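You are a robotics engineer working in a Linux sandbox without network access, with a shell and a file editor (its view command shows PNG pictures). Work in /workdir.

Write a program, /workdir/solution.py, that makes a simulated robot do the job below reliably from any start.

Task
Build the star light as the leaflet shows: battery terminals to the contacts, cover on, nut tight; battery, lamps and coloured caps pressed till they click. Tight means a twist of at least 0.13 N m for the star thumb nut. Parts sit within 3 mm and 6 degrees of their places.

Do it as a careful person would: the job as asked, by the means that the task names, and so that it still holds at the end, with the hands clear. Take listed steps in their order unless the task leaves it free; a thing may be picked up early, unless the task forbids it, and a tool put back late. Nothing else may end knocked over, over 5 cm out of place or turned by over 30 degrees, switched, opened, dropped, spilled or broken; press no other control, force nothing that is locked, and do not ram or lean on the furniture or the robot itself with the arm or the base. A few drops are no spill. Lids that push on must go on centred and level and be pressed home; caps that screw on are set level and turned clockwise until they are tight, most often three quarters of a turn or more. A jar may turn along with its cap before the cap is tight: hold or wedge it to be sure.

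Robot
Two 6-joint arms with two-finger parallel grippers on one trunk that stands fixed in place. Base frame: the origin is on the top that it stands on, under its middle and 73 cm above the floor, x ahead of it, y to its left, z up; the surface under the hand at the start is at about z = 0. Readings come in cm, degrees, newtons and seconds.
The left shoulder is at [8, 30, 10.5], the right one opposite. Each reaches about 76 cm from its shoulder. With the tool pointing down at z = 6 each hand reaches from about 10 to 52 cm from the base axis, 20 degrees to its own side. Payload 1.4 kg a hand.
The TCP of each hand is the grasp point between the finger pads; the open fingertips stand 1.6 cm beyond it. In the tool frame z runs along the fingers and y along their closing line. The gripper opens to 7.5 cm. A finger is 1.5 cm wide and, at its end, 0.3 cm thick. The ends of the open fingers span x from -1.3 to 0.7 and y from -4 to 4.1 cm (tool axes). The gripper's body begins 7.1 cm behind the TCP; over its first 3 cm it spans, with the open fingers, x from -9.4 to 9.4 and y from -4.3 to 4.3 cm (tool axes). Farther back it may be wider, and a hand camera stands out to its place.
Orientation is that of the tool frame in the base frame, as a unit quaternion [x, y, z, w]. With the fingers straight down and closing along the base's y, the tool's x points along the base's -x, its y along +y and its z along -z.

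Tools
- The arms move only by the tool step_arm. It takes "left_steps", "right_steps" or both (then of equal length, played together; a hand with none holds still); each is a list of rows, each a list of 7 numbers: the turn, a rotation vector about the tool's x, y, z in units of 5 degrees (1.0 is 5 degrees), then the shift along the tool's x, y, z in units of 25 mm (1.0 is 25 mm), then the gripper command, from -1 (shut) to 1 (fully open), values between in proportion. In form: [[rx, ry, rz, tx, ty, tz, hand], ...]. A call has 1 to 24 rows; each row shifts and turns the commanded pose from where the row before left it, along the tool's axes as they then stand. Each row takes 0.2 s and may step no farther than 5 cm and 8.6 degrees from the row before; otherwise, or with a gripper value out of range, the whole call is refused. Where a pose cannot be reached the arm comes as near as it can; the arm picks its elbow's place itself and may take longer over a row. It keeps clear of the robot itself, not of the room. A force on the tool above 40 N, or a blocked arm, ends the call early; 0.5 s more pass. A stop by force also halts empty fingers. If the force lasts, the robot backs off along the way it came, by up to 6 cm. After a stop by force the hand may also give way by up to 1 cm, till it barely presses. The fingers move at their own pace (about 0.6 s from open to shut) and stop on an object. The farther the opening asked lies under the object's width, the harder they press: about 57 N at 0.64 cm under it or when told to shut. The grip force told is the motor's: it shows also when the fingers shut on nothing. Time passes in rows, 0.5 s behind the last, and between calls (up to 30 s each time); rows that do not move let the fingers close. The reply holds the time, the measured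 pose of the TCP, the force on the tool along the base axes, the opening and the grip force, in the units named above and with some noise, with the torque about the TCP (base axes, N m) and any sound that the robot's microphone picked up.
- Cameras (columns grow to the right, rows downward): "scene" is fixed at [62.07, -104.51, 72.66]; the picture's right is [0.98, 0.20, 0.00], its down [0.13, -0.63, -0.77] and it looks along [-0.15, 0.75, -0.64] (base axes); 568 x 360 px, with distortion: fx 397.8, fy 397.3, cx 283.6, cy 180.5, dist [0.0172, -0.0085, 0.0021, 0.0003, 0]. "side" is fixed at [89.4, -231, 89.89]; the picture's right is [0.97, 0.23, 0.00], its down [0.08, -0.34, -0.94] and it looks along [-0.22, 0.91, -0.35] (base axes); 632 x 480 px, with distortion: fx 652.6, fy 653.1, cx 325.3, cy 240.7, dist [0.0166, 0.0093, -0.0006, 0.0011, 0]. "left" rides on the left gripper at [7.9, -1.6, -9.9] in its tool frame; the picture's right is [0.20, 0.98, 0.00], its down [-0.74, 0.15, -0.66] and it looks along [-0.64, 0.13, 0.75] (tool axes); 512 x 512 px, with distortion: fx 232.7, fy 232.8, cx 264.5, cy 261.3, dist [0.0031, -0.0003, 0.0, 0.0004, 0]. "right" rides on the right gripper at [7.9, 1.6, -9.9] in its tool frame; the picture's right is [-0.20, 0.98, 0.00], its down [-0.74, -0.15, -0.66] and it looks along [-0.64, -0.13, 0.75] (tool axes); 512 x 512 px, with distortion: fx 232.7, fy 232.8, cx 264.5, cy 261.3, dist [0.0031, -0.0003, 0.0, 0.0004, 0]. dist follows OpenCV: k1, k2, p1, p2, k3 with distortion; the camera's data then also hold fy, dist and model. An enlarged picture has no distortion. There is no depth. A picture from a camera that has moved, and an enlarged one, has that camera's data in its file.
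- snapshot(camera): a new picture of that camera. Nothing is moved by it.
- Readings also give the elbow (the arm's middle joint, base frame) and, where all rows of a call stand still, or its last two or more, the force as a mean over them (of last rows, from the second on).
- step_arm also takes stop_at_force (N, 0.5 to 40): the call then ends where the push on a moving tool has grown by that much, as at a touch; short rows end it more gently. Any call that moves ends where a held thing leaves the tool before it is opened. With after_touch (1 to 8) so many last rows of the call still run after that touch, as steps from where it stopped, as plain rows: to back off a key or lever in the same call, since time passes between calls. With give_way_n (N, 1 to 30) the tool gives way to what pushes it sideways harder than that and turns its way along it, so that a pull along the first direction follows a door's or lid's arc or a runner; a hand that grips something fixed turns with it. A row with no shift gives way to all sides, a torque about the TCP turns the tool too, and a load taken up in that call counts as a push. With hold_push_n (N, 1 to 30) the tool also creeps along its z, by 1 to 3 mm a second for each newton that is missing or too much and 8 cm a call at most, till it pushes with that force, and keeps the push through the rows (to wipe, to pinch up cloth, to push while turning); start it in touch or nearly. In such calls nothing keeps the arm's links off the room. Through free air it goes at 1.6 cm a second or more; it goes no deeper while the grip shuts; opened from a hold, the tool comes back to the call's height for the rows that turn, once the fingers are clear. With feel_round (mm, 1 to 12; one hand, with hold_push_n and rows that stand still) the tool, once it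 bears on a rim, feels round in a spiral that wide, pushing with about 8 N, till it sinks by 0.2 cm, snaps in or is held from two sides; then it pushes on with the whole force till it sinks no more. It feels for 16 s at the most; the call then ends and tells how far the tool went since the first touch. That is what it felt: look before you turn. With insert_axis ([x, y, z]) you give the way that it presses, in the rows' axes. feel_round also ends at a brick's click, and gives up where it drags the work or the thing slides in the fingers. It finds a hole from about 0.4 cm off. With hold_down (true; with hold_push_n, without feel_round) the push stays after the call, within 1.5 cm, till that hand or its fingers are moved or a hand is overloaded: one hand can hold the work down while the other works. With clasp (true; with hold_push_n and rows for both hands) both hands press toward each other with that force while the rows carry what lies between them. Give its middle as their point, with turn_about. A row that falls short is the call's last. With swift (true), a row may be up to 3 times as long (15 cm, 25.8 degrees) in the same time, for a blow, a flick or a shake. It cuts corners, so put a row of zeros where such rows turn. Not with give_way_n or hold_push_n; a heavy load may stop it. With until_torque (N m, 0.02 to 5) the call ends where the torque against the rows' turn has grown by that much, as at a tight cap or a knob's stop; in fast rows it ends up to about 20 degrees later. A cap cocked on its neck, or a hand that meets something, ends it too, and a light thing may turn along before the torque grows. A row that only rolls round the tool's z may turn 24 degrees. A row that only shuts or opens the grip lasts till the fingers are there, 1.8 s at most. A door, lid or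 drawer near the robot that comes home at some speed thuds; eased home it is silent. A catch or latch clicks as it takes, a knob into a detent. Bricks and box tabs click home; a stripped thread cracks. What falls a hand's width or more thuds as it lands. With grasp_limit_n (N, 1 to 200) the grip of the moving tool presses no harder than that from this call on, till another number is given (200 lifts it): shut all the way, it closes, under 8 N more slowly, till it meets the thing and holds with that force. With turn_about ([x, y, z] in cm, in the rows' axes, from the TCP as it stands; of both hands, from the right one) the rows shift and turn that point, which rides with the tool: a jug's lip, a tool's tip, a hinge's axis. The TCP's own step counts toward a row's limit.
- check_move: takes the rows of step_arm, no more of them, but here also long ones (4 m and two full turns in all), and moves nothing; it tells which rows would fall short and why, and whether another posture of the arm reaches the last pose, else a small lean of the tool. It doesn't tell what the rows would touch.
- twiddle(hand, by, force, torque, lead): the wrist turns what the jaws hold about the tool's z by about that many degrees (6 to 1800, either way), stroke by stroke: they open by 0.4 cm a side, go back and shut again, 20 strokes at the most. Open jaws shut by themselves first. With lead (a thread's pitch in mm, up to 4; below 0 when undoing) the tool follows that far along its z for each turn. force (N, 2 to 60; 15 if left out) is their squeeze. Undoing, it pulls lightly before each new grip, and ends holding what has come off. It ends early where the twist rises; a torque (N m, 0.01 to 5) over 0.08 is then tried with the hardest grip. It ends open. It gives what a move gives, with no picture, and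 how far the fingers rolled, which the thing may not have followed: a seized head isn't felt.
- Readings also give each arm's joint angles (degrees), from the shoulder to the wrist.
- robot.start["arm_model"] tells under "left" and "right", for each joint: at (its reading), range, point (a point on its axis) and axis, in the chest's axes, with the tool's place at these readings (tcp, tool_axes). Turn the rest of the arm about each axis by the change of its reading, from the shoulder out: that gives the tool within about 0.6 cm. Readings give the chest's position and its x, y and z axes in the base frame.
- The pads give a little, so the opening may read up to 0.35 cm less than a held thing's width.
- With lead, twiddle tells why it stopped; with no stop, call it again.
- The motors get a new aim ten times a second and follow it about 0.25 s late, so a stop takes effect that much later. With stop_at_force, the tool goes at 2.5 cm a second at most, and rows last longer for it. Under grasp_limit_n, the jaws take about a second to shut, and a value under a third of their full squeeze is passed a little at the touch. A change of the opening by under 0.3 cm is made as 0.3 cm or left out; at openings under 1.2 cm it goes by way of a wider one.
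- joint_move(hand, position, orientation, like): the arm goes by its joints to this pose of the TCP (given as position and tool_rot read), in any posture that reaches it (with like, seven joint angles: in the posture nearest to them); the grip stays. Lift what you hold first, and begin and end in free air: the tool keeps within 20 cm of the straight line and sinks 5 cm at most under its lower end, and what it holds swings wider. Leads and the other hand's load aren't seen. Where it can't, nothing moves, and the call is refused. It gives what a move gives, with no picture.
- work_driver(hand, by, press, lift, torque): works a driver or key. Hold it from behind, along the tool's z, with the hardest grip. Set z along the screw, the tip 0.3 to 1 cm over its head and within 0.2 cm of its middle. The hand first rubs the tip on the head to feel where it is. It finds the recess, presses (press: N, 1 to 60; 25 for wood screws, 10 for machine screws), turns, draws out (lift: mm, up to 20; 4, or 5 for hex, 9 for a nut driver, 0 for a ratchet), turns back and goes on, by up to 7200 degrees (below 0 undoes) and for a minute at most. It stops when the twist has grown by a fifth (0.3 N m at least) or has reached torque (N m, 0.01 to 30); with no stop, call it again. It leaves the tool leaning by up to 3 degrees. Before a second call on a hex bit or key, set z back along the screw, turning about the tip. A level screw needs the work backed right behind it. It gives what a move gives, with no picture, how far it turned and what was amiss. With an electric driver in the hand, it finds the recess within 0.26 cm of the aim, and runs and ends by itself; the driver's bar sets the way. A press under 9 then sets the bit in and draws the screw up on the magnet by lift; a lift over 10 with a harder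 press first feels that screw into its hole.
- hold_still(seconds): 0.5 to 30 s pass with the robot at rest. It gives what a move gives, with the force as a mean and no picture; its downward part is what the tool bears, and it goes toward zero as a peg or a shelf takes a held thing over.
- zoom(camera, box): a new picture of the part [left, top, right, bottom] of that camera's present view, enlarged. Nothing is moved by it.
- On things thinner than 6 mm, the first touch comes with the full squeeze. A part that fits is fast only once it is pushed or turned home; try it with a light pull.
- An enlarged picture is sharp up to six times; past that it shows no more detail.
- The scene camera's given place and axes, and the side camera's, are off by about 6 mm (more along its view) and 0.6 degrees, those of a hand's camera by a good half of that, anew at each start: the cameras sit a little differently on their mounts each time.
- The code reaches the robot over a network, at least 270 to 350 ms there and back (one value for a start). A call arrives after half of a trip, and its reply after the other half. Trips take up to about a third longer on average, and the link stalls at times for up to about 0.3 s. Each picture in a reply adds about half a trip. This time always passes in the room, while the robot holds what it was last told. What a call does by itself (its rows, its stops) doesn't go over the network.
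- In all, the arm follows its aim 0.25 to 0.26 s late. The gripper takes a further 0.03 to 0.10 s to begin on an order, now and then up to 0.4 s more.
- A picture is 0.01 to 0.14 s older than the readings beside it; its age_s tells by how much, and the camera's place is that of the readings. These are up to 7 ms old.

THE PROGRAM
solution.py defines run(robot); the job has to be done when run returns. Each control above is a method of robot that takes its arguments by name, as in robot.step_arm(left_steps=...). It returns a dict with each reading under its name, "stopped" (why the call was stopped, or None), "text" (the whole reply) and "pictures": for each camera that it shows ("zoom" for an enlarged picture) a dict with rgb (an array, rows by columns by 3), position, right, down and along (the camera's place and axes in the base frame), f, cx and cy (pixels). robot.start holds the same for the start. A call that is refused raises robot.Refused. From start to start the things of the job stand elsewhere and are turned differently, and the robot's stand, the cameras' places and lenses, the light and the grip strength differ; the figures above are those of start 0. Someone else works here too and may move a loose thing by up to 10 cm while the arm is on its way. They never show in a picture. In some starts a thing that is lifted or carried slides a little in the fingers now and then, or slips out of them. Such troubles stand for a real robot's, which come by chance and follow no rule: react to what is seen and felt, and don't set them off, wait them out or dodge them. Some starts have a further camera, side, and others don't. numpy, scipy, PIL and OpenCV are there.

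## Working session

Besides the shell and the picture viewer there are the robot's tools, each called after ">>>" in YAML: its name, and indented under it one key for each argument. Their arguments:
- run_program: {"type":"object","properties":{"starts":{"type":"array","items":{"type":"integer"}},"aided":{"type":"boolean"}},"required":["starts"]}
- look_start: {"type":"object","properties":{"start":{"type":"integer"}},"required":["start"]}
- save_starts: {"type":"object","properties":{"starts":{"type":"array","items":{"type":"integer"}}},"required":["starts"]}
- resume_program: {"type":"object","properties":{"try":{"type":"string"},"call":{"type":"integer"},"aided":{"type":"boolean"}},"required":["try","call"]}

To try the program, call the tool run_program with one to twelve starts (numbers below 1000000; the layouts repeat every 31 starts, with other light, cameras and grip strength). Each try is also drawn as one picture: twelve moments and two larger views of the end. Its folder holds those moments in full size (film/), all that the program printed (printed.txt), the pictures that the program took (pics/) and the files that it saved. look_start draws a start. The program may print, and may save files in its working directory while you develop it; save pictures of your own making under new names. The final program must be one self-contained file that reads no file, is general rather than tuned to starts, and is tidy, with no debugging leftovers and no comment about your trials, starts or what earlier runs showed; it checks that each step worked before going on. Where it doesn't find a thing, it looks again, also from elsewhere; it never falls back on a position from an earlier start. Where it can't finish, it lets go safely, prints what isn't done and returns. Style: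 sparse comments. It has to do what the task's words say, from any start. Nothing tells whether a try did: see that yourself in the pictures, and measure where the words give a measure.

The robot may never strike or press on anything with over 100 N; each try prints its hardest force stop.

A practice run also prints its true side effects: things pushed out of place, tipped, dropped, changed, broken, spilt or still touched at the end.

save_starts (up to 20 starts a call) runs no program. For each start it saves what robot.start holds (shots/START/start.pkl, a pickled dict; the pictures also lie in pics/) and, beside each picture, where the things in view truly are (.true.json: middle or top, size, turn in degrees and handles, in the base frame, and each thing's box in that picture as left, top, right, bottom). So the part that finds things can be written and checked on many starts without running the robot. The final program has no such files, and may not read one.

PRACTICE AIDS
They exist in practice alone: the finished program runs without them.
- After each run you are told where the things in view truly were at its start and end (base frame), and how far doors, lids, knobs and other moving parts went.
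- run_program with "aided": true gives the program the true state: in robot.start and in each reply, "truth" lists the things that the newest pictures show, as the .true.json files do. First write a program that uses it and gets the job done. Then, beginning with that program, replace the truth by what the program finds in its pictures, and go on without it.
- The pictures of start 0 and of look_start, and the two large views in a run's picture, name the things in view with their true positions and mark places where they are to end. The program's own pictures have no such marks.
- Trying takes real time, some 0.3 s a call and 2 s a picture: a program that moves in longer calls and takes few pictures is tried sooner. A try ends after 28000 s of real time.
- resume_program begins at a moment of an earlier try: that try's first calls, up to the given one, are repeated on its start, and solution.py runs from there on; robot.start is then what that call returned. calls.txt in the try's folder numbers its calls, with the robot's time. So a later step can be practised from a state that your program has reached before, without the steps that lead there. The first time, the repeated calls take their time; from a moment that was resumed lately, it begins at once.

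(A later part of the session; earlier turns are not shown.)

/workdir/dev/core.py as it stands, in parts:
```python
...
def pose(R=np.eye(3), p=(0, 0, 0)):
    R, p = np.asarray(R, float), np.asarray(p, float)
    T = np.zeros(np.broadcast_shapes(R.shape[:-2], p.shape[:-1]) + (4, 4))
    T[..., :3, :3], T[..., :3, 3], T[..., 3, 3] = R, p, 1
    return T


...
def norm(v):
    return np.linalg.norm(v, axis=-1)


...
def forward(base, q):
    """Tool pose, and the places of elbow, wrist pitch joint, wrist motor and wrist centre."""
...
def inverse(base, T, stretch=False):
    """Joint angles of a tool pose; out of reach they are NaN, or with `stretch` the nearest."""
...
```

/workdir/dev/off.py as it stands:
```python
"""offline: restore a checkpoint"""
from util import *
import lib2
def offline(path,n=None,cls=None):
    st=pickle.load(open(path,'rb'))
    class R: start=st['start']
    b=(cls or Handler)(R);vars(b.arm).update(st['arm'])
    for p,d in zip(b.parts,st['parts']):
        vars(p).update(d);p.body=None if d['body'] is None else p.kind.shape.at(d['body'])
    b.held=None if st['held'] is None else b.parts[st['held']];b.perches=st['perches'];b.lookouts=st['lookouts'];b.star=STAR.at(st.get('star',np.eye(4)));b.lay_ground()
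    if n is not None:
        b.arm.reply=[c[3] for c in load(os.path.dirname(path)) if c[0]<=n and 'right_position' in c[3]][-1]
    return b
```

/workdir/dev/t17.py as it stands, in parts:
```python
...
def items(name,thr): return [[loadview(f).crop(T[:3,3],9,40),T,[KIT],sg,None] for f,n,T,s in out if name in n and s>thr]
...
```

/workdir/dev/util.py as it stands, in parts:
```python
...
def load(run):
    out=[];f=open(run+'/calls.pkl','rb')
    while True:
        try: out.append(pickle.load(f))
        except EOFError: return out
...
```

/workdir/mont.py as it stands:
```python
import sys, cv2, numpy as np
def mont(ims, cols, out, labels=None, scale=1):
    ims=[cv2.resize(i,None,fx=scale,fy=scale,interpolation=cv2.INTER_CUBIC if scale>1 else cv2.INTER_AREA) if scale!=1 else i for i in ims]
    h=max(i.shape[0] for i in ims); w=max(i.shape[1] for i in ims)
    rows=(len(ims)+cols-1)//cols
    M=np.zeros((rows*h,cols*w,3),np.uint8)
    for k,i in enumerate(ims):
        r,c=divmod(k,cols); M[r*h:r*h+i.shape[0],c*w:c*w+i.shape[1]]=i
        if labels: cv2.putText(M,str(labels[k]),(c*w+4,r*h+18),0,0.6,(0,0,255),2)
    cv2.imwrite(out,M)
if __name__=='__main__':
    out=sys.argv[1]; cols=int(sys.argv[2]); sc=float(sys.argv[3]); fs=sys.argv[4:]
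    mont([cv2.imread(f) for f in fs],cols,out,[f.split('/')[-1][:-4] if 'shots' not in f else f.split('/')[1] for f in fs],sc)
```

```bash
cd /workdir; for s in 7 12 3 9; do echo == $s; ./L 021_start$s "CHECKPOINT surveyed" 130 | grep -E "in hand|  or |sunk|felt|SOUND|press " | sed 's/^\[\([0-9]*\) [0-9]*s\]/\1/; s/SOUND heard//' | awk '{ if ($2=="press") printf "p%s ", $3; else if ($2=="snap"||$2=="thud") printf "%s ",$2; else printf "\n%s", $0 }' | cut -c1-150 | head -42; done | head -100
```

```text
== 7

63 in hand lamp 0.48 0.37 [ 0.12 -0. 0.01 -0.03 -0.08 -0.03] at [-0.04 0. 1.2 ] 1.4
71 sunk [0.15 0.13 0.8 ] 0.97 [-2.9 2.5 6.4]
72 felt [0.2 0.24 0.16] 0.21 [-2.2 2.8 1.7]p8 p16 snap p24 
117 in hand lamp 0.39 0.28 [0.07 0.03 0.01 0.07 0.29 0.02] at [-0.02 0.03 1.45] 1.4
126 sunk [0.21 0.03 0.55] 0.73 [-3. 1.4 6.6]
127 felt [-0.04 0.24 0.21] 0.47 [-0.6 -1.5 9.6]p8 p16 p24 snap p30 
179 in hand lamp 0.52 0.43 [ 0.1 0.01 -0. 0.01 -0.05 -0. ] at [-0.06 0.01 1.18] 1.43
187 sunk [-0.05 0.13 0.22] 0.42 [-1.7 -3.2 7.5]p8 p16 snap p24 
230 in hand lamp 0.43 0.31 [0.13 0.03 0.01 0.13 0.26 0.03] at [0.07 0.03 1.22] 1.42
241 sunk [-0.19 0.23 0.32] 0.47 [-1.3 -1.2 5.5]p8 p16 p24 snap p30 
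308 in hand lamp 0.41 0.29 [ 0.14 0.03 0.02 0.03 0.01 -0. ] at [0.07 0.03 1.25] 1.4
319 sunk [0.26 0.01 0.28] 0.46 [-0.3 3.1 6.5]p8 snap p16 
363 in hand green cap 0.56 0.39 [ 0.02 0.07 0.13 -0.12 1.04 0.08] at [0.03 0.07 1.27] 3.83
366 in hand green cap 0.72 0.62 [-0.01 0. -0.02 0.19 -0.28 0.05] at [-0.01 0. 1.65] 3.83
373 sunk [-0.16 0.19 1.45] 1.61 [ 1.5 -1.4 5.8]
374 felt [-0.39 0.62 0.2 ] 0.28 [-0.4 -0.2 2.8]p8 snap p16 
420 in hand pink cap 0.4 0.24 [ 0.02 -0.01 -0.02 0.01 0.05 -0.05] at [ 0.19 -0.01 0.37] 3.83
429 sunk [0.01 0.24 0.04] 0.09 [-2.9 -3.8 1.6]p8 p16 snap p24 
472 in hand yellow cap 0.61 0.49 [ 0.13 -0.01 -0.03 0.03 0.35 -0.06] at [ 0.18 -0.01 1. ] 3.77
481 sunk [0.14 0.05 0.11] 0.24 [-2.6 2.5 4.7]p8 p16 snap p24 
529 in hand red cap 0.62 0.52 [ 0.07 0.01 0.01 -0.01 0.02 0.16] at [0.22 0.01 0.52] 3.83
538 sunk [0.23 0.15 0.05] 0.21 [-8.4 -3.7 5.8]p8 p16 snap p24 
582 in hand blue cap 0.69 0.55 [ 0.16 0.01 -0. 0.05 -0.13 -0.03] at [0.06 0.01 1.29] 3.81
591 sunk [-0.1 0.24 0.17] 0.35 [-2.2 -3.7 6.6]p8 snap p16 
== 12

64 in hand lamp 0.47 0.32 [ 0.11 0.04 0.01 -0.05 0.11 -0.02] at [-0.03 0.04 1.25] 1.41
73 sunk [ 0.3 -0.13 0.07] 0.19 [-1. 2.6 4.6]p8 snap p16 
122 in hand lamp 0.41 0.27 [0.03 0.03 0.01 0.05 0.09 0.02] at [-0.05 0.03 1.2 ] 1.41
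131 sunk [ 0.17 -0.02 0.25] 0.47 [-2.3 -0.8 7.9]p8 snap p16 
186 in hand lamp 0.42 0.32 [-0.03 0.04 0. 0.08 0.2 0.03] at [-0.07 0.04 1.41] 1.41
195 sunk [-0.22 0.15 1.27] 1.44 [-2.3 -1.9 6.3]
196 felt [0.05 0.18 0.53] 0.57 [-2.2 0.9 1.5]p8 p16 snap p24 
260 in hand lamp 0.47 0.34 [ 0.03 0.04 -0.01 0.07 -0.17 0. ] at [-0. 0.04 1.2 ] 1.41
267 sunk [-0.11 0.29 1.05] 1.21 [-2.9 -4.4 5.8]
268 felt [-0.11 0.42 0.53] 0.57 [-0.4 -1.1 1.4]p8 p16 snap p24 
312 in hand lamp 0.51 0.39 [ 0.04 0.04 0.03 0.09 -0.02 -0. ] at [0.1 0.04 1.35] 1.41
321 sunk [ 0.22 -0.05 0.18] 0.33 [-5.4 -1.6 5.4]p8 p16 snap p24 
364 in hand red cap 0.62 0.54 [0.09 0.03 0.03 0.01 0.32 0.01] at [0.11 0.03 1.22] 3.76
376 sunk [-0.09 0.17 0.05] 0.19 [-4.5 -2.5 5.2]p8 p16 snap p24 
416 in hand yellow cap 0.76 0.67 [0.13 0.02 0.05 0.46 0.67 0.02] at [0.09 0.02 1.14] 3.76
425 sunk [-0.06 0.24 0.25] 0.4 [-2. -3.3 5.6]p8 p16 snap p24 
455 in hand green cap 0.48 0.38 [-0.02 -0. 0.01 0.04 0.11 -0.31] at [ 0.04 -0. 1.11] 3.84
464 sunk [-0.04 0.21 0.01] 0.14 [-6.5 -2.6 5. ]p8 p16 snap p24 
495 in hand blue cap 0.68 0.53 [-0.06 0.05 0.11 0.33 0.95 0.02] at [-0.09 0.05 0.39] 3.76
505 sunk [ 0.29 -0.03 0.23] 0.45 [-2.1 1.4 7.9]p8 snap p16 
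647 in hand pink cap 0.7 0.58 [ 0.07 0.05 0.09 0.03 -0.05 -0.04] at [-0.09 0.05 0.64] 3.84
656 sunk [ 0.24 -0.05 0.31] 0.45 [-1.6 2.1 5. ]p8 snap p16 
== 3

78 in hand lamp 0.41 0.28 [ 0.29 0.07 0.02 -0. 0.34 -0. ] at [0.17 0.07 1.36] 1.4
87 sunk [ 0.06 -0.15 0.94] 1.11 [-4. -0.4 6. ]
88 felt [ 0.11 -0.16 0.33] 0.41 [ 0.5 -1.1 2.8]p8 p16 snap p24 
136 in hand lamp 0.39 0.27 [ 0.05 0.07 0.02 -0. 0.06 -0.01] at [-0.05 0.07 1.16] 1.43
143 sunk [ 0.22 -0. 1.02] 1.19 [-4.5 -1. 6.2]
144 felt [0.56 0.09 0.51] 0.61 [0.1 2.3 4. ]
171 in hand lamp 0.47 0.36 [ 0.1 0.04 0.01 0.04 -0.03 0. ] at [-0.12 0.04 1.35] 1.4
181 sunk [ 0.34 -0.09 1. ] 1.18 [-3.3 -0.7 6.7]
182 felt [ 0.32 -0.05 0.3 ] 0.35 [-2. -0.6 1.9]p8 p16 snap p24 
244 in hand lamp 0.49 0.38 [ 0.1 0.04 0.01 -0.01 0.1 0. ] at [-0.03 0.04 1.26] 1.43
252 sunk [-0.03 0.17 0.13] 0.32 [-0.6 -3.3 7.3]p8 snap p16 
301 in hand lamp 0.43 0.31 [ 0.13 0.06 0.01 -0.1 0.3 -0.01] at [-0.34 0.06 1.42] 1.43
311 sunk [-0.13 0.2 1. ] 1.2 [-1.6 -1.6 7.3]
312 felt [ 0.24 0.22 -0.01] 0.03 [0.8 0.2 1.3]p8 p16 snap p24 
448 in hand red cap 0.49 0.32 [-0.02 0.03 0.02 0.1 -0.17 0.01] at [0.25 0.03 1.13] 3.64
451 in hand red cap 0.74 0.66 [ 0.01 0. 0.02 0.21 -0.01 0.06] at [-0.14 -0.03 1.63] 3.64
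463 sunk [0.17 0.02 0.09] 0.25 [-2. 0.8 5.8]p8 p16 snap p24 
509 in hand blue cap 0.6 0.43 [ 0.18 0.08 0.12 0.12 0.71 -0.06] at [-0.23 0.08 0.63] 3.81
521 sunk [ 0.11 -0.1 0.28] 0.43 [-3.2 0.1 5.5]p8 p16 snap p24 
568 in hand green cap 0.48 0.35 [-0.15 0.03 0.01 0.03 0.08 -0.03] at [0.03 0.03 0.48] 3.84
576 sunk [0.09 0.13 0.93] 1.1 [-2.7 0.6 6.3]
577 felt [0.2 0.33 0.14] 0.35 [-2.4 0.6 7.8]p8 p16 p24 snap p30 
608 in hand yellow cap 0.68 0.58 [ 0.23 0.08 -0.05 -0.19 0.1 -0.01] at [0.07 0.08 0.52] 3.78
618 sunk [ 1.35 -1.2 -0.3 ] -0.11 [-4.4 -2.5 6.9]
665 in hand yellow cap 0.78 0.7 [ 0.14 0.06 -0.05 -0.26 -0.74 -0.05] at [-0.09 0.06 1.17] 3.72
673 sunk [-0.12 0.3 1.15] 1.32 [-0.3 1.3 6.1]
674 felt [-0.17 0.63 0.42] 0.43 [-2.9 0.7 0.2]p8 p16 snap p24 
745 in hand pink cap 0.4 0.25 [-0.12 0.05 0.01 0.05 -0.06 0.09] at [0.05 0.05 0.43] 3.84
755 sunk [0.02 0.19 0.22] 0.33 [-5.1 -1.3 4.4]p8 p16 p24 snap p30 
== 9

47 in hand lamp 0.1 0.11 [ 0.18 -0.03 -0.01 0.03 0. -0.19] at [ 0.19 -0.03 1.49] 1.44
56 sunk [0.17 0.21 0.19] 0.31 [-2.4 -2.8 4.3]p8 snap p16 
97 in hand lamp 0.55 0.43 [-0.01 0.01 0.01 -0.01 0.02 -0. ] at [-0.16 0.01 1.16] 1.43
106 sunk [0.18 0.08 0.17] 0.31 [-0.4 1. 5.5]p8 p16 snap p24 
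263 in hand lamp 0.48 0.33 [-0.01 0.06 0.01 0.19 0.25 0.06] at [-0.02 0.06 1.28] 1.43
271 sunk [-0.18 0.27 0.43] 0.58 [-1.1 -0.7 5.5]p8 p16 snap p24 
439 in hand pink cap 0.57 0.38 [-0.23 -0.02 -0.04 0.06 -0.09 0.03] at [-0.29 -0.02 0.27] 3.86
441 in hand pink cap 0.79 0.68 [-0.01 0.01 -0.06 -0. 0.12 -0.01] at [ 0.06 0.04 -0.12] 3.86
450 sunk [0.11 0.21 0.13] 0.29 [0.9 0.1 5.7]p8 snap p16 
477 in hand red cap 0.77 0.69 [ 0.09 0.02 0.08 0.38 -0.37 0.03] at [-0.05 0.03 0.69] 3.84
489 sunk [0.14 0.08 0.2 ] 0.42 [0.8 6.1 8.1]p8 p16 snap p24 
517 in hand yellow cap 0.74 0.62 [ 0.14 0.01 -0.02 0.1 -0.22 0.04] at [-0.07 0.01 1.14] 3.74
526 sunk [-0.24 0.31 0.15] 0.31 [ 0.1 -2.6 6. ]p8 snap p16 
568 in hand blue cap 0.67 0.7 [ 0.04 0.04 0.04 -0.03 -0.08 0.21] at [0. 0.04 1.26] 3.77
577 sunk [ 0.01 0.32 -0.04] 0.01 [-3.6 -1.6 1.7]p8 snap p16 
637 in hand green cap 0.49 0.37 [ 0.13 0.01 -0.01 0.02 0.09 -0.13] at [0.2 0.01 0.52] 3.84
646 sunk [0.18 0.17 0.01] 0.17 [-8.1 -1.3 6.1]p8 snap p16 
```

```bash
cd /workdir; ./L 021_start12 "^\[51[0-9] " 170 | grep -v lower | sed -n 1,42p; echo; ./L 021_start9 "^\[11[0-9] " 170 | sed -n 8,40p
```

```text
[511 853s] sight 0.75 725 [-0.05 0.35 -0.1 0.08 0.21 -0.05]
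[511 853s] sits blue cap 0.75 0.61 [-0. -0.01 0.17 -0.63 -1.23 0.08]
[515 860s] press 8 [-5.18 -6.81 8.57] [-2.6 0.7 8.1] 0.0
[516 862s] SOUND heard snap
[516 862s] press 16 [-5.25 -6.85 8.41] [-3.5 -0.2 13.7] 0.0
[517 864s] pressed [ 0. -0.01 -0.03]
[518 865s] CHECKPOINT ['blue cap']
[518 865s] CHOOSE pink cap [12.62]
[521 870s] confirm pink cap [(0.35), (0.4)] 0.31 [ 0. -1.07 -0.24 -16.08 -0.43 -0.05] [28.64 10.07 2.79] [-1. -0. 0.]
[522 870s] cand pink cap [28.7 10.03 2.37] pink cap 0.39 1
[522 870s] TROUBLE the pink cap has moved
[526 881s] survey [ 6.86 33.75 54.7 61.74 90.6 -104.1 ] ['pink cap']
[527 881s] cand pink cap [29.56 10.53 2.37] pink cap 0.88 1
[527 881s] CHECKPOINT ['blue cap']
[527 881s] CHOOSE pink cap [15.52]
[530 887s] confirm pink cap [(0.37), (0.4)] 0.34 [ 0. -1.16 -0.04 -15.92 -0.46 0.04] [28.87 9.98 2.78] [-1. -0. 0.]
[530 887s] TROUBLE the pink cap has moved
[534 896s] survey [ 6.86 33.75 54.7 61.74 90.6 -104.1 ] ['pink cap']
[535 896s] cand pink cap [29.64 10.95 2.37] pink cap 0.89 1
[535 896s] CHECKPOINT ['blue cap']
[535 896s] CHOOSE pink cap [18.54]
[538 903s] confirm pink cap [(0.35), (0.38)] 0.31 [ 0.01 -1.29 0.13 -17.14 -0.29 0.02] [28.8 9.91 2.79] [-1. -0. 0.]
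[539 903s] cand pink cap [28.98 10.06 2.37] pink cap 0.38 1
[539 903s] TROUBLE the pink cap has moved
[543 913s] survey [ 6.86 33.75 54.7 61.74 90.6 -104.1 ] ['pink cap']
[544 913s] cand pink cap [29.7 11.09 2.37] pink cap 0.89 1
[544 913s] CHECKPOINT ['blue cap']
[544 913s] CHOOSE pink cap [21.53]
[547 920s] confirm pink cap [(0.37), (0.41)] 0.33 [ 0.01 -1.27 0.12 -16.02 -0.3 0.04] [28.81 9.95 2.79] [-1. 0. 0.]
[548 920s] cand pink cap [29.01 10.13 2.37] pink cap 0.41 1
[549 920s] confirm pink cap [(0.34), (0.41)] 0.32 [-0. -0.01 0.01 -1.66 -0.22 -0.04] [28.75 9.89 2.81] [-1. -0. 0.]
[549 920s] TROUBLE the pink cap has moved
[553 930s] survey [ 6.86 33.75 54.7 61.74 90.6 -104.1 ] ['pink cap']
[554 930s] cand pink cap [29.47 10.78 2.37] pink cap 0.88 1
[554 930s] CHECKPOINT ['blue cap']
[554 930s] CHOOSE pink cap [24.53]
[557 937s] confirm pink cap [(0.38), (0.41)] 0.32 [ 0. -1.14 0.03 -16.17 -0.33 0.01] [28.8 10.05 2.79] [-1. -0. 0.]
[557 937s] TROUBLE the pink cap has moved
[561 946s] survey [ 6.86 33.75 54.7 61.74 90.6 -104.1 ] ['pink cap']
[562 946s] cand pink cap [29.68 11.1 2.37] pink cap 0.89 1
[562 946s] CHECKPOINT ['blue cap']
[562 946s] CHOOSE pink cap [27.53]

[117 210s] press 24 [-5.2 -7.14 6.88] [ 0. 2.8 23. ] 0.0
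[118 212s] pressed [-0.01 0.07 -0.11]
[119 214s] CHECKPOINT ['lamp']
[119 214s] CHOOSE lamp [9.71 9.01 7.27]
[122 218s] confirm battery [(0.4), (0.74)] 0.7 [ -0.75 -0.99 0.36 67.68 117.34 74.55] [-32.18 8.2 1.8 ] [-0. -0.01 1. ]
[123 218s] confirm lamp [(0.41), (0.52)] 0.51 [-0.34 -0.17 -0.22 -0.62 3.06 1.9 ] [-33.39 2.48 1.71] [-1. 0.05 0.06]
[123 218s] plan lamp 6.4 open 3.17 width 1.57 False tool z [-0.28 0.15 -0.95] y [-0.49 -0.87 -0. ] [ 0.06 -0.18 -0.18 -0.24 3.04 -0.67]
[124 225s] lower 2.2 [-0.31 0.17 2.38] [-0.63 -0.95 -0.23] [ 0.7 -0.7 2.6]
[125 226s] lower 1.1 [ 0.03 -0.03 1.12] [-0.6 -0.88 -0.4 ] [-1. -0.5 2.2]
[126 227s] lower 0.5 [-0.03 0.03 0.43] [-0.62 -0.89 -0.49] [ 0.3 -0.2 2.5]
[127 228s] at grip [ 0.06 -0.04 0.11] [-0.44 -0.85 -0.43] [-0.3 0. 2.1]
[128 230s] closed 1.41 1.57 22.3 [-0.03 -0.01 -0.06]
[129 232s] set down lamp 6.7 [-22. -10. 1.68] [-1. 0. 0.] [-0.27 -0.06 -0.96]
[131 237s] lower 1.0 [0.01 0.03 0.94] [ 0.05 0.02 -0.29] [0. 0. 1.5]
[134 241s] CHECKPOINT ['lamp']
[134 241s] CHOOSE lamp [9.8 9.27 6.3 ]
[137 244s] confirm lamp [(0.52), (0.52)] 0.51 [-0.02 0.1 -0.01 -0.66 -0.96 0.01] [-21.95 -10.09 1.7 ] [-1. 0. 0.02]
[137 244s] plan lamp 6.2 open 3.17 width 1.57 False tool z [-0.02 -0.01 -1. ] y [ 0.35 -0.94 -0. ] [-0.27 0.1 0.01 -0.09 14.04 -0.65]
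[138 248s] lower 2.2 [-0.01 -0.28 2.31] [-0.94 -0.67 -0.15] [-0.4 0.2 1.2]
[139 250s] lower 1.1 [0.09 0.01 1.12] [-0.74 -0.24 0.31] [-0.4 0.4 1.7]
[140 251s] lower 0.5 [-0. 0.03 0.49] [-0.74 -0.23 0.09] [ 0.6 -0.2 2.4]
[141 252s] at grip [ 0.03 -0.04 0.04] [-0.73 -0.23 0.09] [ 1.1 -0.6 1.6]
[142 254s] closed 1.44 1.57 22.4 [ 0. 0.02 -0.16]
[143 256s] set down lamp 2.5 [-22. -10. 1.68] [-1. 0. 0.] [ 0.01 -0.01 -1. ]
[145 260s] lower 1.0 [-0.03 0.08 1.11] [-0.05 0.44 -0.32] [ 0.7 -0.6 1.2]
[148 264s] CHECKPOINT ['lamp']
[148 264s] CHOOSE lamp [9.84 9.32 1.89]
[152 272s] confirm lamp [(0.56), (0.57)] 0.55 [-0.01 0.03 0.21 -0.86 -0.03 0.01] [-22.15 -10.16 1.69] [-1. 0. 0.]
[152 272s] plan lamp 1.5 open 3.17 width 1.57 True tool z [ 0.58 0.5 -0.64] y [-0.65 0.76 -0. ] [ 0.13 -0.04 -0.17 -0.66 0.03 -0.55]
[153 277s] lower 2.2 [-0.19 0.37 2.19] [-0.16 -0.18 1. ] [-0.3 0.4 1.8]
[154 278s] lower 1.1 [-0.13 0.22 1.81] [-0.37 -0.19 1.1 ] [-0.7 2.2 0.5]
[155 279s] lower 0.5 [-0.13 0.22 1.81] [-0.22 -0.19 1.16] [-0.8 2.2 0.3]
[156 280s] lower+ [-0.13 0.22 1.8 ] [-0.22 -0.19 1.16]
```

```bash
cd /workdir; ./L 021_start3 "^\[32[0-9] " 170 | grep -v lower | sed -n 1,30p; grep -B3 "lamp has moved" runs/021_start7/log.txt runs/021_start12/log.txt -h| sed 's/np.float64//g; s/  */ /g' | cut -c1-170
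```

```text
[321 546s] press 8 [8.35 3.01 6.92] [ 3.9 -1.1 10.3] 0.0
[322 548s] press 16 [8.36 3.04 6.77] [ 2.3 -1.4 16.9] 0.0
[323 550s] SOUND heard snap
[323 550s] press 24 [8.26 2.93 6.46] [-2.4 -3.6 23.9] 0.0
[324 552s] pressed [-0.02 0.11 -0.19]
[325 553s] CHECKPOINT ['lamp']
[325 553s] CHOOSE lamp [10.13]
[328 558s] confirm lamp [(0.28), (0.31)] 0.28 [ 0. 0.28 -0.19 14.18 0.15 0.02] [-32.81 19.46 0.77] [-1. 0. -0.]
[329 558s] cand lamp [-32.24 17.78 1.67] lamp 0.29 1
[329 558s] TROUBLE the lamp has moved
[333 568s] survey [ 59.9 35.03 54.74 75.29 88.75 101.44] ['lamp']
[334 568s] confirm nut [(0.67), (0.75)] 0.7 [-0.09 0.12 -0.05 0.19 0.31 -6.94] [-18.27 -11.79 1.55] [-0.01 0. 1. ]
[335 568s] cand lamp [-32.45 19.49 1.67] lamp 0.51 1
[335 568s] CHECKPOINT ['lamp']
[335 568s] CHOOSE lamp [12.99]
[338 574s] cand lamp [-30.43 17.21 1.67] lamp 0.19 0
[339 574s] confirm lamp [(0.29), (0.3)] 0.27 [ 0. 0.32 -0.34 14.16 0.04 0. ] [-32.92 19.46 0.77] [-1. -0. -0.]
[339 574s] TROUBLE the lamp has moved
[343 582s] survey [ 59.9 35.03 54.74 75.29 88.75 101.44] ['lamp']
[344 582s] confirm nut [(0.71), (0.74)] 0.71 [ 0. -0. 0. -0. 0.1 -1.32] [-18.27 -11.79 1.55] [-0.01 0. 1. ]
[345 582s] cand lamp [-32.51 19.42 1.67] lamp 0.52 1
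[345 582s] CHECKPOINT ['lamp']
[345 582s] CHOOSE lamp [16.8]
[348 588s] confirm lamp [(0.23), (0.28)] 0.26 [-0. 0.2 0.01 13.59 0.08 0.02] [-32.55 19.6 0.78] [-1. -0. -0.]
[349 588s] cand lamp [-31.69 18.28 1.67] lamp 0.24 1
[349 588s] TROUBLE the lamp has moved
[353 597s] survey [ 59.9 35.03 54.74 75.29 88.75 101.44] ['lamp']
[354 597s] confirm nut [(0.72), (0.77)] 0.73 [-0. -0. -0. -0.05 0.04 -2.26] [-18.27 -11.8 1.55] [-0.01 0. 1. ]
[355 597s] cand lamp [-32.37 19.54 1.67] lamp 0.51 1
[355 597s] CHECKPOINT ['lamp']
[144 264s] confirm lamp [(0.0), (0.0)] 0.0 [0. 0. 0. 0. 0. 0.] [-20.26 -9.05 1.68] [-1. 0. 0.01]
[145 264s] cand lamp [-17.86 -0.24 1.67] lamp 0.23 2
[146 264s] cand lamp [-12.36 -16.04 1.67] lamp 0.29 2
[146 264s] TROUBLE the lamp has moved
--
[259 452s] confirm lamp [(0.39), (0.43)] 0.38 [-0.03 0.34 -0.3 0.52 0.52 0.03] [-38.54 -11.15 0.79] [-1. -0. 0.]
[260 452s] cand lamp [-41.09 -11.83 1.67] lamp 0.27 0
[261 452s] confirm lamp [(0.38), (0.4)] 0.36 [-0. 0. -0. -0.12 0.02 0. ] [-38.54 -11.15 0.79] [-1. -0. 0.]
[261 452s] TROUBLE the lamp has moved
--
[146 250s] confirm lamp [(0.34), (0.3)] 0.34 [ 0.02 -0.07 0.11 1.89 0.14 -0.14] [-31.99 4.41 1.75] [-1. 0.05 0.06]
[147 250s] cand lamp [-32.81 4.58 1.67] lamp 0.32 1
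[148 250s] cand lamp [-40.13 -1.41 1.67] lamp 0.07 1
[148 250s] TROUBLE the lamp has moved
```

```bash
cd /workdir; python3 mont.py m.png 3 1 runs/021_start12/d0521_confirm.jpg runs/021_start3/d0328_confirm.jpg runs/021_start7/d0261_confirm.jpg runs/021_start12/d0146_confirm.jpg runs/021_start9/d0152_confirm.jpg runs/021_start7/d0144_confirm.jpg; ./L 021_start9 "^\[156 " 170 | sed -n 1,36p
```

```text
[156 280s] lower+ [-0.13 0.22 1.8 ] [-0.22 -0.19 1.16]
[157 281s] lower+ [-0.13 0.22 1.8 ] [-0.37 -0.19 1.1 ]
[158 282s] lower+ [-0.13 0.22 1.8 ] [-0.37 -0.19 1.1 ]
[161 285s] at grip [-0.12 0.21 1.79] [-0.37 -0.19 1.1 ] [0. 1.3 0.5]
[161 285s] TROUBLE the fingers met something above the lamp
[163 289s] CHOOSE lamp [10.19 9.13 4.46]
[166 292s] confirm lamp [(0.57), (0.58)] 0.58 [ 0.02 0.08 -0.07 -0.09 -0.13 -0.06] [-22.05 -10.17 1.67] [-1. -0. 0.]
[166 292s] plan lamp 1.5 open 3.17 width 1.57 True tool z [ 0.58 0.5 -0.64] y [-0.66 0.76 -0. ] [-0.03 -0.08 0.06 -0.07 0.13 -0.06]
[167 296s] lower 2.2 [ 0.22 -0.29 2.11] [ 0.75 -0.29 -0.08] [-1. -0.1 2.7]
[168 297s] lower 1.1 [ 0.14 -0.11 1.74] [ 0.53 -0.39 0.27] [-1.5 0.4 2. ]
[169 298s] lower 0.5 [ 0.13 -0.1 1.73] [ 0.53 -0.39 0.27] [-1.5 -1.1 2. ]
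[170 299s] lower+ [ 0.14 -0.11 1.72] [ 0.53 -0.39 0.27]
[171 300s] lower+ [ 0.15 -0.12 1.72] [ 0.53 -0.39 0.27]
[172 301s] lower+ [ 0.15 -0.12 1.71] [ 0.69 -0.28 0.33]
[175 305s] at grip [ 0.12 -0.11 1.67] [ 0.59 -0.28 0.12] [ 1.2 -1.5 -0.1]
[175 305s] TROUBLE the fingers met something above the lamp
[177 308s] CHOOSE lamp [10.18 9.13 7.47]
[180 311s] confirm lamp [(0.54), (0.57)] 0.55 [-0.01 -0.03 -0.07 0.62 0.23 -0.01] [-22.01 -10.11 1.68] [-1. -0. -0.]
[180 311s] plan lamp 1.5 open 3.17 width 1.57 True tool z [ 0.58 0.5 -0.64] y [-0.65 0.76 -0. ] [-0.05 0.04 0.05 0.47 -0.23 0.4 ]
[181 315s] lower 2.2 [-0.06 -0.05 2.21] [ 0.25 -0.07 -1.1 ] [0.7 0.3 1.2]
[182 316s] lower 1.1 [-0.07 0.08 1.81] [ 0.08 -0.16 -0.64] [-0.8 -0.7 1.6]
[183 318s] lower 0.5 [-0.07 0.08 1.8 ] [ 0.08 -0.16 -0.64] [-0.9 -0.4 1.7]
[184 319s] lower+ [-0.07 0.08 1.8 ] [ 0.08 -0.16 -0.64]
[185 320s] lower+ [-0.06 0.08 1.79] [ 0.08 -0.16 -0.64]
[186 321s] lower+ [-0.06 0.07 1.79] [ 0.23 -0.16 -0.59]
[189 324s] at grip [-0.05 0.07 1.78] [ 0.23 -0.16 -0.59] [-0.1 -0.2 0.6]
[189 324s] TROUBLE the fingers met something above the lamp
[191 327s] CHOOSE lamp [10.18 9.13 10.47]
[194 332s] confirm lamp [(0.35), (0.36)] 0.34 [ 0.01 0.32 -0.07 0.47 0.14 0.02] [-18.29 20.38 0.77] [-1. 0. -0.]
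[195 332s] cand lamp [-24.88 18.19 1.67] lamp 0.3 2
[196 332s] cand lamp [-24.99 12.48 1.67] lamp 0.22 2
[196 332s] TROUBLE the lamp has moved
[200 343s] survey [32.81 14.55 88.35 68.64 69.66 84.9 ] ['lamp']
[201 343s] cand lamp [-18.27 20.07 1.67] lamp 0.59 1
[201 343s] CHECKPOINT ['lamp']
[201 343s] CHOOSE lamp [10.07 11.79 10.42]
```

View /workdir/m.png

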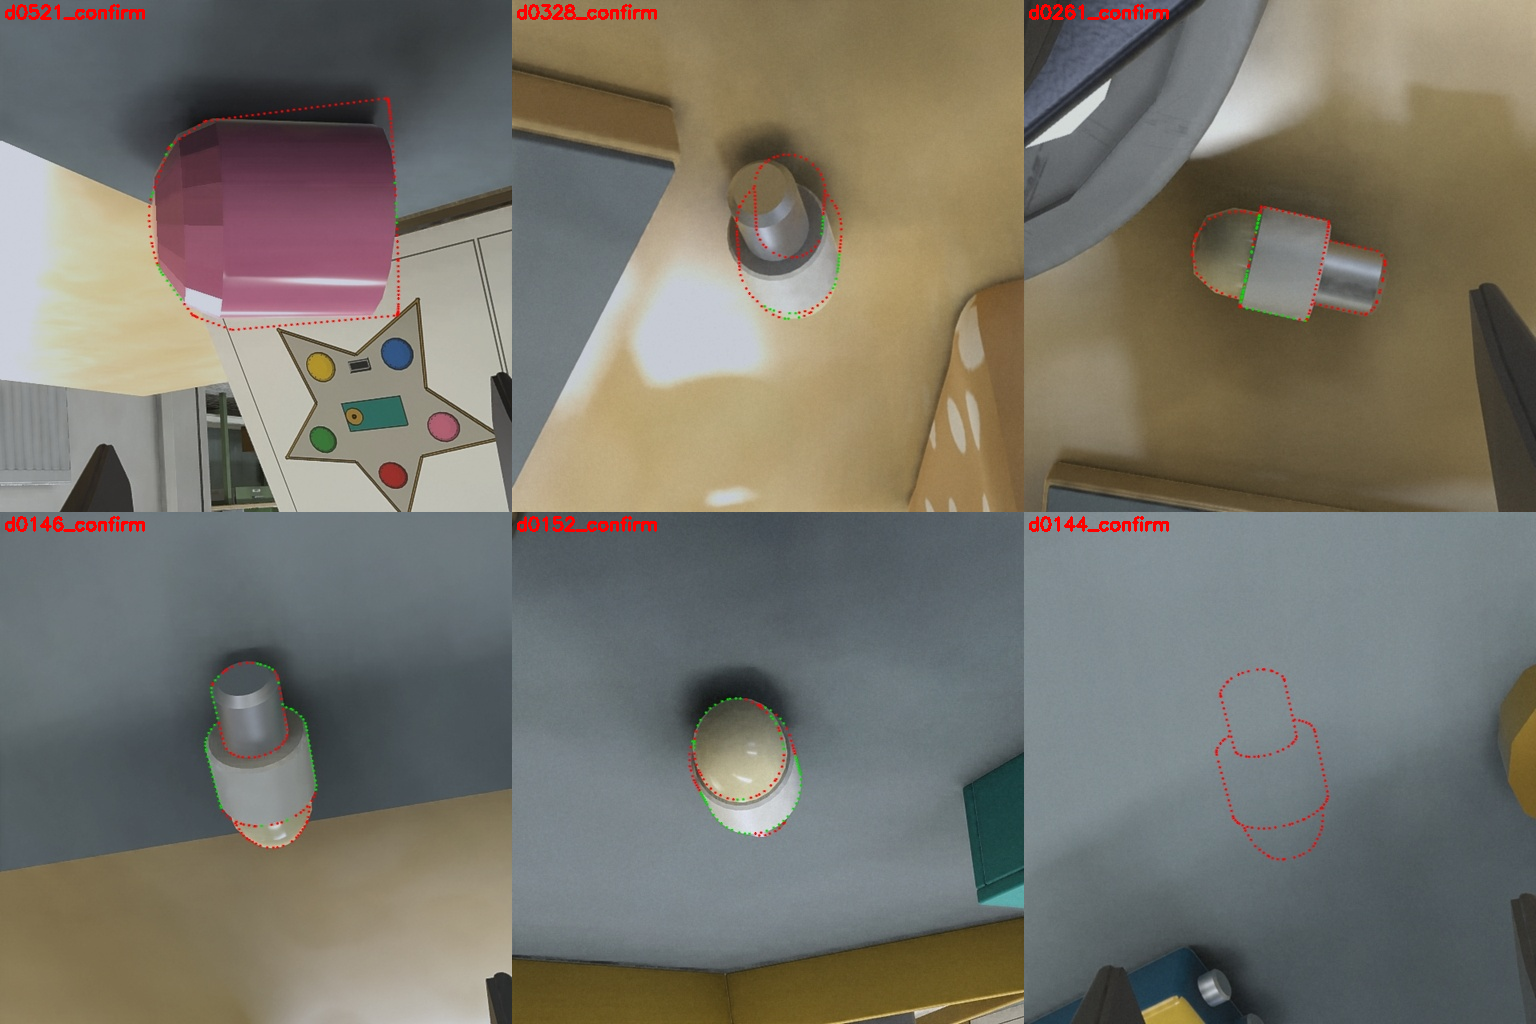

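```bash
cd /workdir; export OMP_NUM_THREADS=1; cat > dev/t28.py <<'E'
from off import *
C=load('/workdir/runs/021_start9')
for n,name,kw,d in C:
    if n in (154,155): print(n,{k:v for k,v in d.items() if k not in ('text','pictures') and not k.startswith('left') and 'chest' not in k});print(d['text'][:300])
b=offline('/workdir/runs/021_start9/cp148.pkl',155);a=b.arm
print(forward(a.base,inverse(a.base,a.told))[1])
import collections
keys=collections.Counter()
for r in glob.glob('/workdir/runs/02[01]_*'):
    for n,name,kw,d in load(r):
        for k in d: keys[k]+=1
print(keys)
E
python3 dev/t28.py
```

```text
154 {'stopped': None, 'clock': 277.9, 'right_position': [17.49, -8.58, 4.82], 'right_tool_rot': [0.074, 0.904, 0.027, 0.419], 'right_ft_force': [-0.7, 2.2, 0.5], 'right_torque': [-0.05, 0.11, 0.05], 'right_grip_width': 3.16, 'right_grasp_force': 0.0, 'right_joint angles': [85.5, -9.9, 0.0, 137.6, 48.3, 139.6, 93.1], 'right_elbow': [5.79, -32.5, 36.49], 'right hand out of reach, approached as far as the arm can': "row 2 (row 2: the arm would meet the robot's body; short by 0.6 cm and 0.0 degrees)", "right joints allow a turn about the tool's z of": [0.0, -110.0]}
clock: 277.9
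left_position: [31.42, 51.38, 24.02]
left_tool_rot: [-0.33, 0.908, 0.087, 0.243]
left_ft_force: [0.1, 0.1, 0.9]
left_torque: [-0.01, 0.03, -0.01]
left_grip_width: 7.5
left_grasp_force: 0.0
left_joint angles: [-40.2, -0.1, 0.0, 80.1, 70.0, 89.7, -0.2]
left_elbow: [7.49, 31.31, 36.88]
rig
155 {'stopped': None, 'clock': 279.0, 'right_position': [17.49, -8.57, 4.82], 'right_tool_rot': [0.075, 0.904, 0.026, 0.419], 'right_ft_force': [-0.8, 2.2, 0.3], 'right_torque': [-0.05, 0.09, -0.02], 'right_grip_width': 3.16, 'right_grasp_force': 0.0, 'right_joint angles': [85.6, -9.9, 0.0, 137.6, 48.3, 139.6, 93.1], 'right_elbow': [5.79, -32.5, 36.49], 'right hand out of reach, approached as far as the arm can': "row 1 (row 1: the arm would meet the robot's body; short by 0.7 cm and 0.0 degrees)", "right joints allow a turn about the tool's z of": [0.0, -110.0]}
clock: 279.0
left_position: [31.42, 51.38, 24.02]
left_tool_rot: [-0.33, 0.908, 0.087, 0.243]
left_ft_force: [-0.4, -0.7, 0.5]
left_torque: [0.0, 0.02, 0.01]
left_grip_width: 7.5
left_grasp_force: 0.0
left_joint angles: [-40.2, -0.1, 0.0, 80.1, 70.0, 89.7, -0.2]
left_elbow: [7.49, 31.31, 36.88]
righ
[[  5.81 -32.47  36.52]
 [  7.58  -9.49  26.29]
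 [  8.04  -3.53  19.26]
 [  7.62  -9.    18.9 ]]
Counter({'stopped': 3537, 'text': 3537, 'pictures': 3537, 'clock': 2607, 'left_position': 2607, 'left_tool_rot': 2607, 'left_ft_force': 2607, 'left_torque': 2607, 'left_grip_width': 2607, 'left_grasp_force': 2607, 'left_joint angles': 2607, 'left_elbow': 2607, 'right_position': 2607, 'right_tool_rot': 2607, 'right_ft_force': 2607, 'right_torque': 2607, 'right_grip_width': 2607, 'right_grasp_force': 2607, 'right_joint angles': 2607, 'right_elbow': 2607, 'chest position': 2607, 'chest axes': 2607, "right joints allow a turn about the tool's z of": 2595, 'left_mean force': 621, 'right_mean force': 621, 'taken': 361, 'stops so far': 112, 'right hand out of reach, approached as far as the arm can': 72, '6.10 times; it has an f, cx and cy of its own': 62, 'heard': 42, '3.82 times; it has an f, cx and cy of its own': 22, '3.56 times; it has an f, cx and cy of its own': 19, 'the right tool went since the first touch': 19, '4.00 times; it has an f, cx and cy of its own': 18, '3.66 times; it has an f, cx and cy of its own': 17, '3.88 times; it has an f, cx and cy of its own': 17, '4.83 times; it has an f, cx and cy of its own': 16, '3.94 times; it has an f, cx and cy of its own': 16, 'stopped in row 3 (right hand)': 16, '4.06 times; it has an f, cx and cy of its own': 15, '4.34 times; it has an f, cx and cy of its own': 13, '2.88 times; it has an f, cx and cy of its own': 12, '3.41 times; it has an f, cx and cy of its own': 12, '2.78 times; it has an f, cx and cy of its own': 12, '5.02 times; it has an f, cx and cy of its own': 11, '6.09 times; it has an f, cx and cy of its own': 11, '3.33 times; it has an f, cx and cy of its own': 11, '2.81 times; it has an f, cx and cy of its own': 11, '5.12 times; it has an f, cx and cy of its own':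 10, '3.77 times; it has an f, cx and cy of its own': 10, '3.37 times; it has an f, cx and cy of its own': 10, '4.20 times; it has an f, cx and cy of its own': 10, '3.09 times; it has an f, cx and cy of its own': 9, '3.46 times; it has an f, cx and cy of its own': 9, '6.11 times; it has an f, cx and cy of its own': 9, '5.22 times; it has an f, cx and cy of its own': 9, '3.61 times; it has an f, cx and cy of its own': 9, '4.13 times; it has an f, cx and cy of its own': 8, '3.71 times; it has an f, cx and cy of its own': 8, '4.27 times; it has an f, cx and cy of its own': 8, '3.01 times; it has an f, cx and cy of its own': 7, '2.91 times; it has an f, cx and cy of its own': 7, '3.05 times; it has an f, cx and cy of its own': 7, 'arm_model': 6, "left joints allow a turn about the tool's z of": 6, '5.33 times; it has an f, cx and cy of its own': 6, '2.75 times; it has an f, cx and cy of its own': 6, '2.98 times; it has an f, cx and cy of its own': 5, '4.49 times; it has an f, cx and cy of its own': 5, '5.23 times; it has an f, cx and cy of its own': 5, '3.20 times; it has an f, cx and cy of its own': 5, '3.24 times; it has an f, cx and cy of its own': 5, '5.57 times; it has an f, cx and cy of its own': 5, '2.84 times; it has an f, cx and cy of its own': 5, '3.51 times; it has an f, cx and cy of its own': 5, '4.41 times; it has an f, cx and cy of its own': 5, 'stopped in row 1 (right hand)': 4, '5.34 times; it has an f, cx and cy of its own': 4, '4.93 times; it has an f, cx and cy of its own': 4, '5.44 times; it has an f, cx and cy of its own': 4, '2.70 times; it has an f, cx and cy of its own': 4, '2.94 times; it has an f, cx and cy of its own': 4, '3.28 times; it has an f, cx and cy of its own': 4, '4.74 times; it has an f, cx and cy of its own': 4, '6.12 times; it has an f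, cx and cy of its own': 3, '5.69 times; it has an f, cx and cy of its own': 3, '5.03 times; it has an f, cx and cy of its own': 3, '5.45 times; it has an f, cx and cy of its own': 3, '2.72 times; it has an f, cx and cy of its own': 3, '4.92 times; it has an f, cx and cy of its own': 3, '4.57 times; it has an f, cx and cy of its own': 3, 'stopped in row 2 (right hand)': 3, '5.95 times; it has an f, cx and cy of its own': 3, '5.13 times; it has an f, cx and cy of its own': 2, '4.14 times; it has an f, cx and cy of its own': 2, '2.17 times; it has an f, cx and cy of its own': 2, '4.66 times; it has an f, cx and cy of its own': 2, '3.42 times; it has an f, cx and cy of its own': 2, '5.82 times; it has an f, cx and cy of its own': 2, '3.89 times; it has an f, cx and cy of its own': 1, '3.72 times; it has an f, cx and cy of its own': 1, '4.84 times; it has an f, cx and cy of its own': 1, '2.21 times; it has an f, cx and cy of its own': 1, '2.19 times; it has an f, cx and cy of its own': 1, '4.07 times; it has an f, cx and cy of its own': 1, '4.75 times; it has an f, cx and cy of its own': 1, '3.12 times; it has an f, cx and cy of its own': 1, '4.35 times; it has an f, cx and cy of its own': 1, '4.42 times; it has an f, cx and cy of its own': 1, '3.08 times; it has an f, cx and cy of its own': 1, '2.23 times; it has an f, cx and cy of its own': 1, 'stopped in row 14 (right hand)': 1, '2.14 times; it has an f, cx and cy of its own': 1, 'stopped in row 6 (right hand)': 1, '3.25 times; it has an f, cx and cy of its own': 1, '2.64 times; it has an f, cx and cy of its own': 1, '2.61 times; it has an f, cx and cy of its own': 1, '2.85 times; it has an f, cx and cy of its own': 1, '4.50 times; it has an f, cx and cy of its own': 1, '3.02 times; it has an f, cx and cy of its own': 1,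 '3.83 times; it has an f, cx and cy of its own': 1, '5.56 times; it has an f, cx and cy of its own': 1, '2.44 times; it has an f, cx and cy of its own': 1, '3.32 times; it has an f, cx and cy of its own': 1})
```

```bash
cd /workdir; export OMP_NUM_THREADS=1; cat > dev/t28.py <<'E'
from off import *
base=np.array([6,-30,10.5]);near=[];last=None
for r in sorted(glob.glob('/workdir/runs/02[01]_*')):
    for n,name,kw,d in load(r):
        if 'right_position' not in d: continue
        T=pose(Rotation.from_quat(d['right_tool_rot']).as_matrix(),d['right_position']);q=inverse(base,T,True);J=forward(base,q)[1]
        m=d.get('right hand out of reach, approached as far as the arm can')
        if m:
            if last is None or norm(T[:3,3]-last)>3: print(r[-10:],n,m[-90:],q.round(),J[1:].round(1).tolist())
            last=T[:3,3]
        else: near.append((np.hypot(*J[2,:2]),r[-10:],n,J[1:].round(1).tolist()))
near.sort()
seen=set()
for x in near[:150]:
    k=(x[1],x[2]//15)
    if k not in seen: seen.add(k);print('ok',x)
E
python3 dev/t28.py | cut -c1-230
```

```text
020_start7 140 row 6 (row 6: joint 4 at its end (1 is at the shoulder); short by 0.0 cm and 2.0 degrees) [ 22.  47.  55.  90.  95. -58.] [[49.2, -12.9, 29.4], [52.8, -11.5, 21.0], [47.8, -13.5, 22.1]]
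021_start3 351 2 (row 2: the arm can't take that pose from this posture; short by 0.4 cm and 0.0 degrees) [ 70.  64.  16.  80. 130.  73.] [[22.6, 15.9, 32.2], [25.2, 23.2, 27.2], [23.5, 18.4, 25.3]]
021_start3 431  (row 13: the arm can't take that pose from this posture; short by 0.8 cm and 1.0 degrees) [ 38.  47.  14.  70. 133.  73.] [[37.5, -5.5, 45.6], [44.8, 0.1, 44.8], [41.9, -2.1, 40.7]]
021_start9 154 row 2 (row 2: the arm would meet the robot's body; short by 0.6 cm and 0.0 degrees) [ 86. -10. 138.  48. 140.  93.] [[7.6, -9.6, 26.3], [8.0, -3.6, 19.3], [7.6, -9.0, 18.9]]
ok (np.float64(8.77406449596509), '021_start9', 181, [[7.6, -9.2, 26.7], [8.1, -3.4, 19.5], [7.7, -8.9, 19.3]])
ok (np.float64(8.792020804963876), '021_start9', 153, [[7.7, -9.3, 26.7], [8.1, -3.4, 19.7], [7.7, -8.8, 19.3]])
ok (np.float64(8.838597103795875), '021_start9', 177, [[7.6, -9.5, 30.5], [8.1, -3.5, 23.4], [7.7, -9.0, 23.1]])
ok (np.float64(8.85490783179585), '021_start9', 300, [[7.5, -9.9, 26.1], [8.0, -3.8, 19.2], [7.6, -9.3, 18.7]])
ok (np.float64(8.906035817639633), '021_start9', 291, [[7.6, -9.9, 26.7], [8.0, -3.9, 19.8], [7.6, -9.3, 19.4]])
ok (np.float64(8.936226013270847), '021_start9', 337, [[7.6, -9.9, 26.7], [8.1, -3.7, 19.8], [7.7, -9.2, 19.3]])
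ok (np.float64(8.958077274044935), '021_start9', 346, [[7.6, -9.9, 26.1], [8.1, -3.8, 19.2], [7.7, -9.2, 18.8]])
ok (np.float64(8.986573176953545), '021_start9', 369, [[7.5, -10.3, 26.0], [8.0, -4.0, 19.2], [7.6, -9.5, 18.6]])
ok (np.float64(8.99332944663635), '021_start9', 317, [[7.6, -9.9, 24.9], [8.1, -3.8, 18.0], [7.7, -9.3, 17.5]])
ok (np.float64(9.005432255229143), '021_start9', 417, [[7.7, -9.9, 26.1], [8.2, -3.7, 19.3], [7.7, -9.2, 18.7]])
ok (np.float64(9.09530381350538), '021_start9', 392, [[7.7, -10.1, 26.0], [8.2, -3.9, 19.2], [7.7, -9.4, 18.6]])
ok (np.float64(9.227789679118189), '021_start9', 380, [[7.7, -10.4, 29.8], [8.3, -4.1, 23.1], [7.8, -9.6, 22.5]])
ok (np.float64(9.828031896150396), '021_start9', 149, [[8.5, -9.2, 33.2], [9.2, -3.4, 26.1], [8.5, -8.9, 25.8]])
ok (np.float64(10.216982993101757), '020_start7', 466, [[8.7, -9.5, 24.3], [9.5, -3.7, 17.1], [8.8, -9.1, 16.9]])
ok (np.float64(10.231743575991057), '020_start7', 463, [[8.8, -9.4, 25.6], [9.6, -3.6, 18.5], [8.8, -9.1, 18.2]])
ok (np.float64(10.403856307136563), '021_start9', 93, [[8.7, -10.5, 25.0], [9.6, -3.9, 18.6], [8.9, -9.3, 17.7]])
ok (np.float64(10.447538139029561), '020_start7', 620, [[9.0, -9.2, 24.4], [9.9, -3.5, 17.2], [9.1, -8.9, 17.0]])
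ok (np.float64(10.605685061959647), '020_start7', 613, [[9.0, -9.6, 30.0], [9.9, -3.9, 22.8], [9.1, -9.3, 22.6]])
ok (np.float64(10.80232109167705), '021_start9', 89, [[9.0, -10.5, 27.6], [10.0, -4.0, 21.1], [9.2, -9.3, 20.2]])
ok (np.float64(11.024481528274872), '021_start9', 33, [[-3.0, -14.2, 25.9], [-5.7, -9.5, 18.5], [-2.9, -14.2, 18.5]])
ok (np.float64(11.270164806377327), '021_start3', 203, [[10.3, -4.6, 25.8], [11.2, 1.1, 18.7], [10.3, -4.3, 18.4]])
ok (np.float64(16.23000396047713), '021_start7', 267, [[13.8, -0.7, 32.7], [15.3, 5.3, 25.9], [13.9, 0.0, 25.3]])
ok (np.float64(16.936166749412347), '021_start7', 160, [[14.8, -7.0, 27.6], [16.9, -1.4, 20.5], [14.9, -6.6, 20.2]])
ok (np.float64(17.036133409236285), '021_start7', 174, [[15.4, -3.7, 24.2], [17.0, 0.8, 16.4], [15.2, -4.3, 16.8]])
ok (np.float64(17.329691453945628), '020_start7', 381, [[15.1, -6.9, 27.5], [17.3, -1.5, 20.4], [15.2, -6.6, 20.1]])
ok (np.float64(17.754727809110783), '021_start3', 69, [[14.6, -9.9, 27.2], [17.5, -3.0, 21.9], [15.5, -7.8, 20.2]])
ok (np.float64(17.9716901018102), '021_start3', 75, [[14.9, -9.2, 28.6], [17.8, -2.2, 23.4], [15.8, -7.0, 21.6]])
ok (np.float64(18.244110520538516), '020_start7', 373, [[16.1, -5.9, 33.0], [18.2, -0.9, 25.5], [16.1, -6.0, 25.6]])
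ok (np.float64(19.330424939624987), '021_start3', 57, [[17.0, -5.2, 26.6], [19.3, -0.0, 19.3], [17.1, -5.0, 19.2]])
ok (np.float64(19.577690685878174), '020_start7', 449, [[17.8, -2.4, 25.7], [19.5, 1.7, 17.6], [17.4, -3.3, 18.3]])
ok (np.float64(19.71601481890615), '021_start3', 128, [[17.4, -5.0, 26.6], [19.7, 0.2, 19.3], [17.4, -4.8, 19.2]])
```

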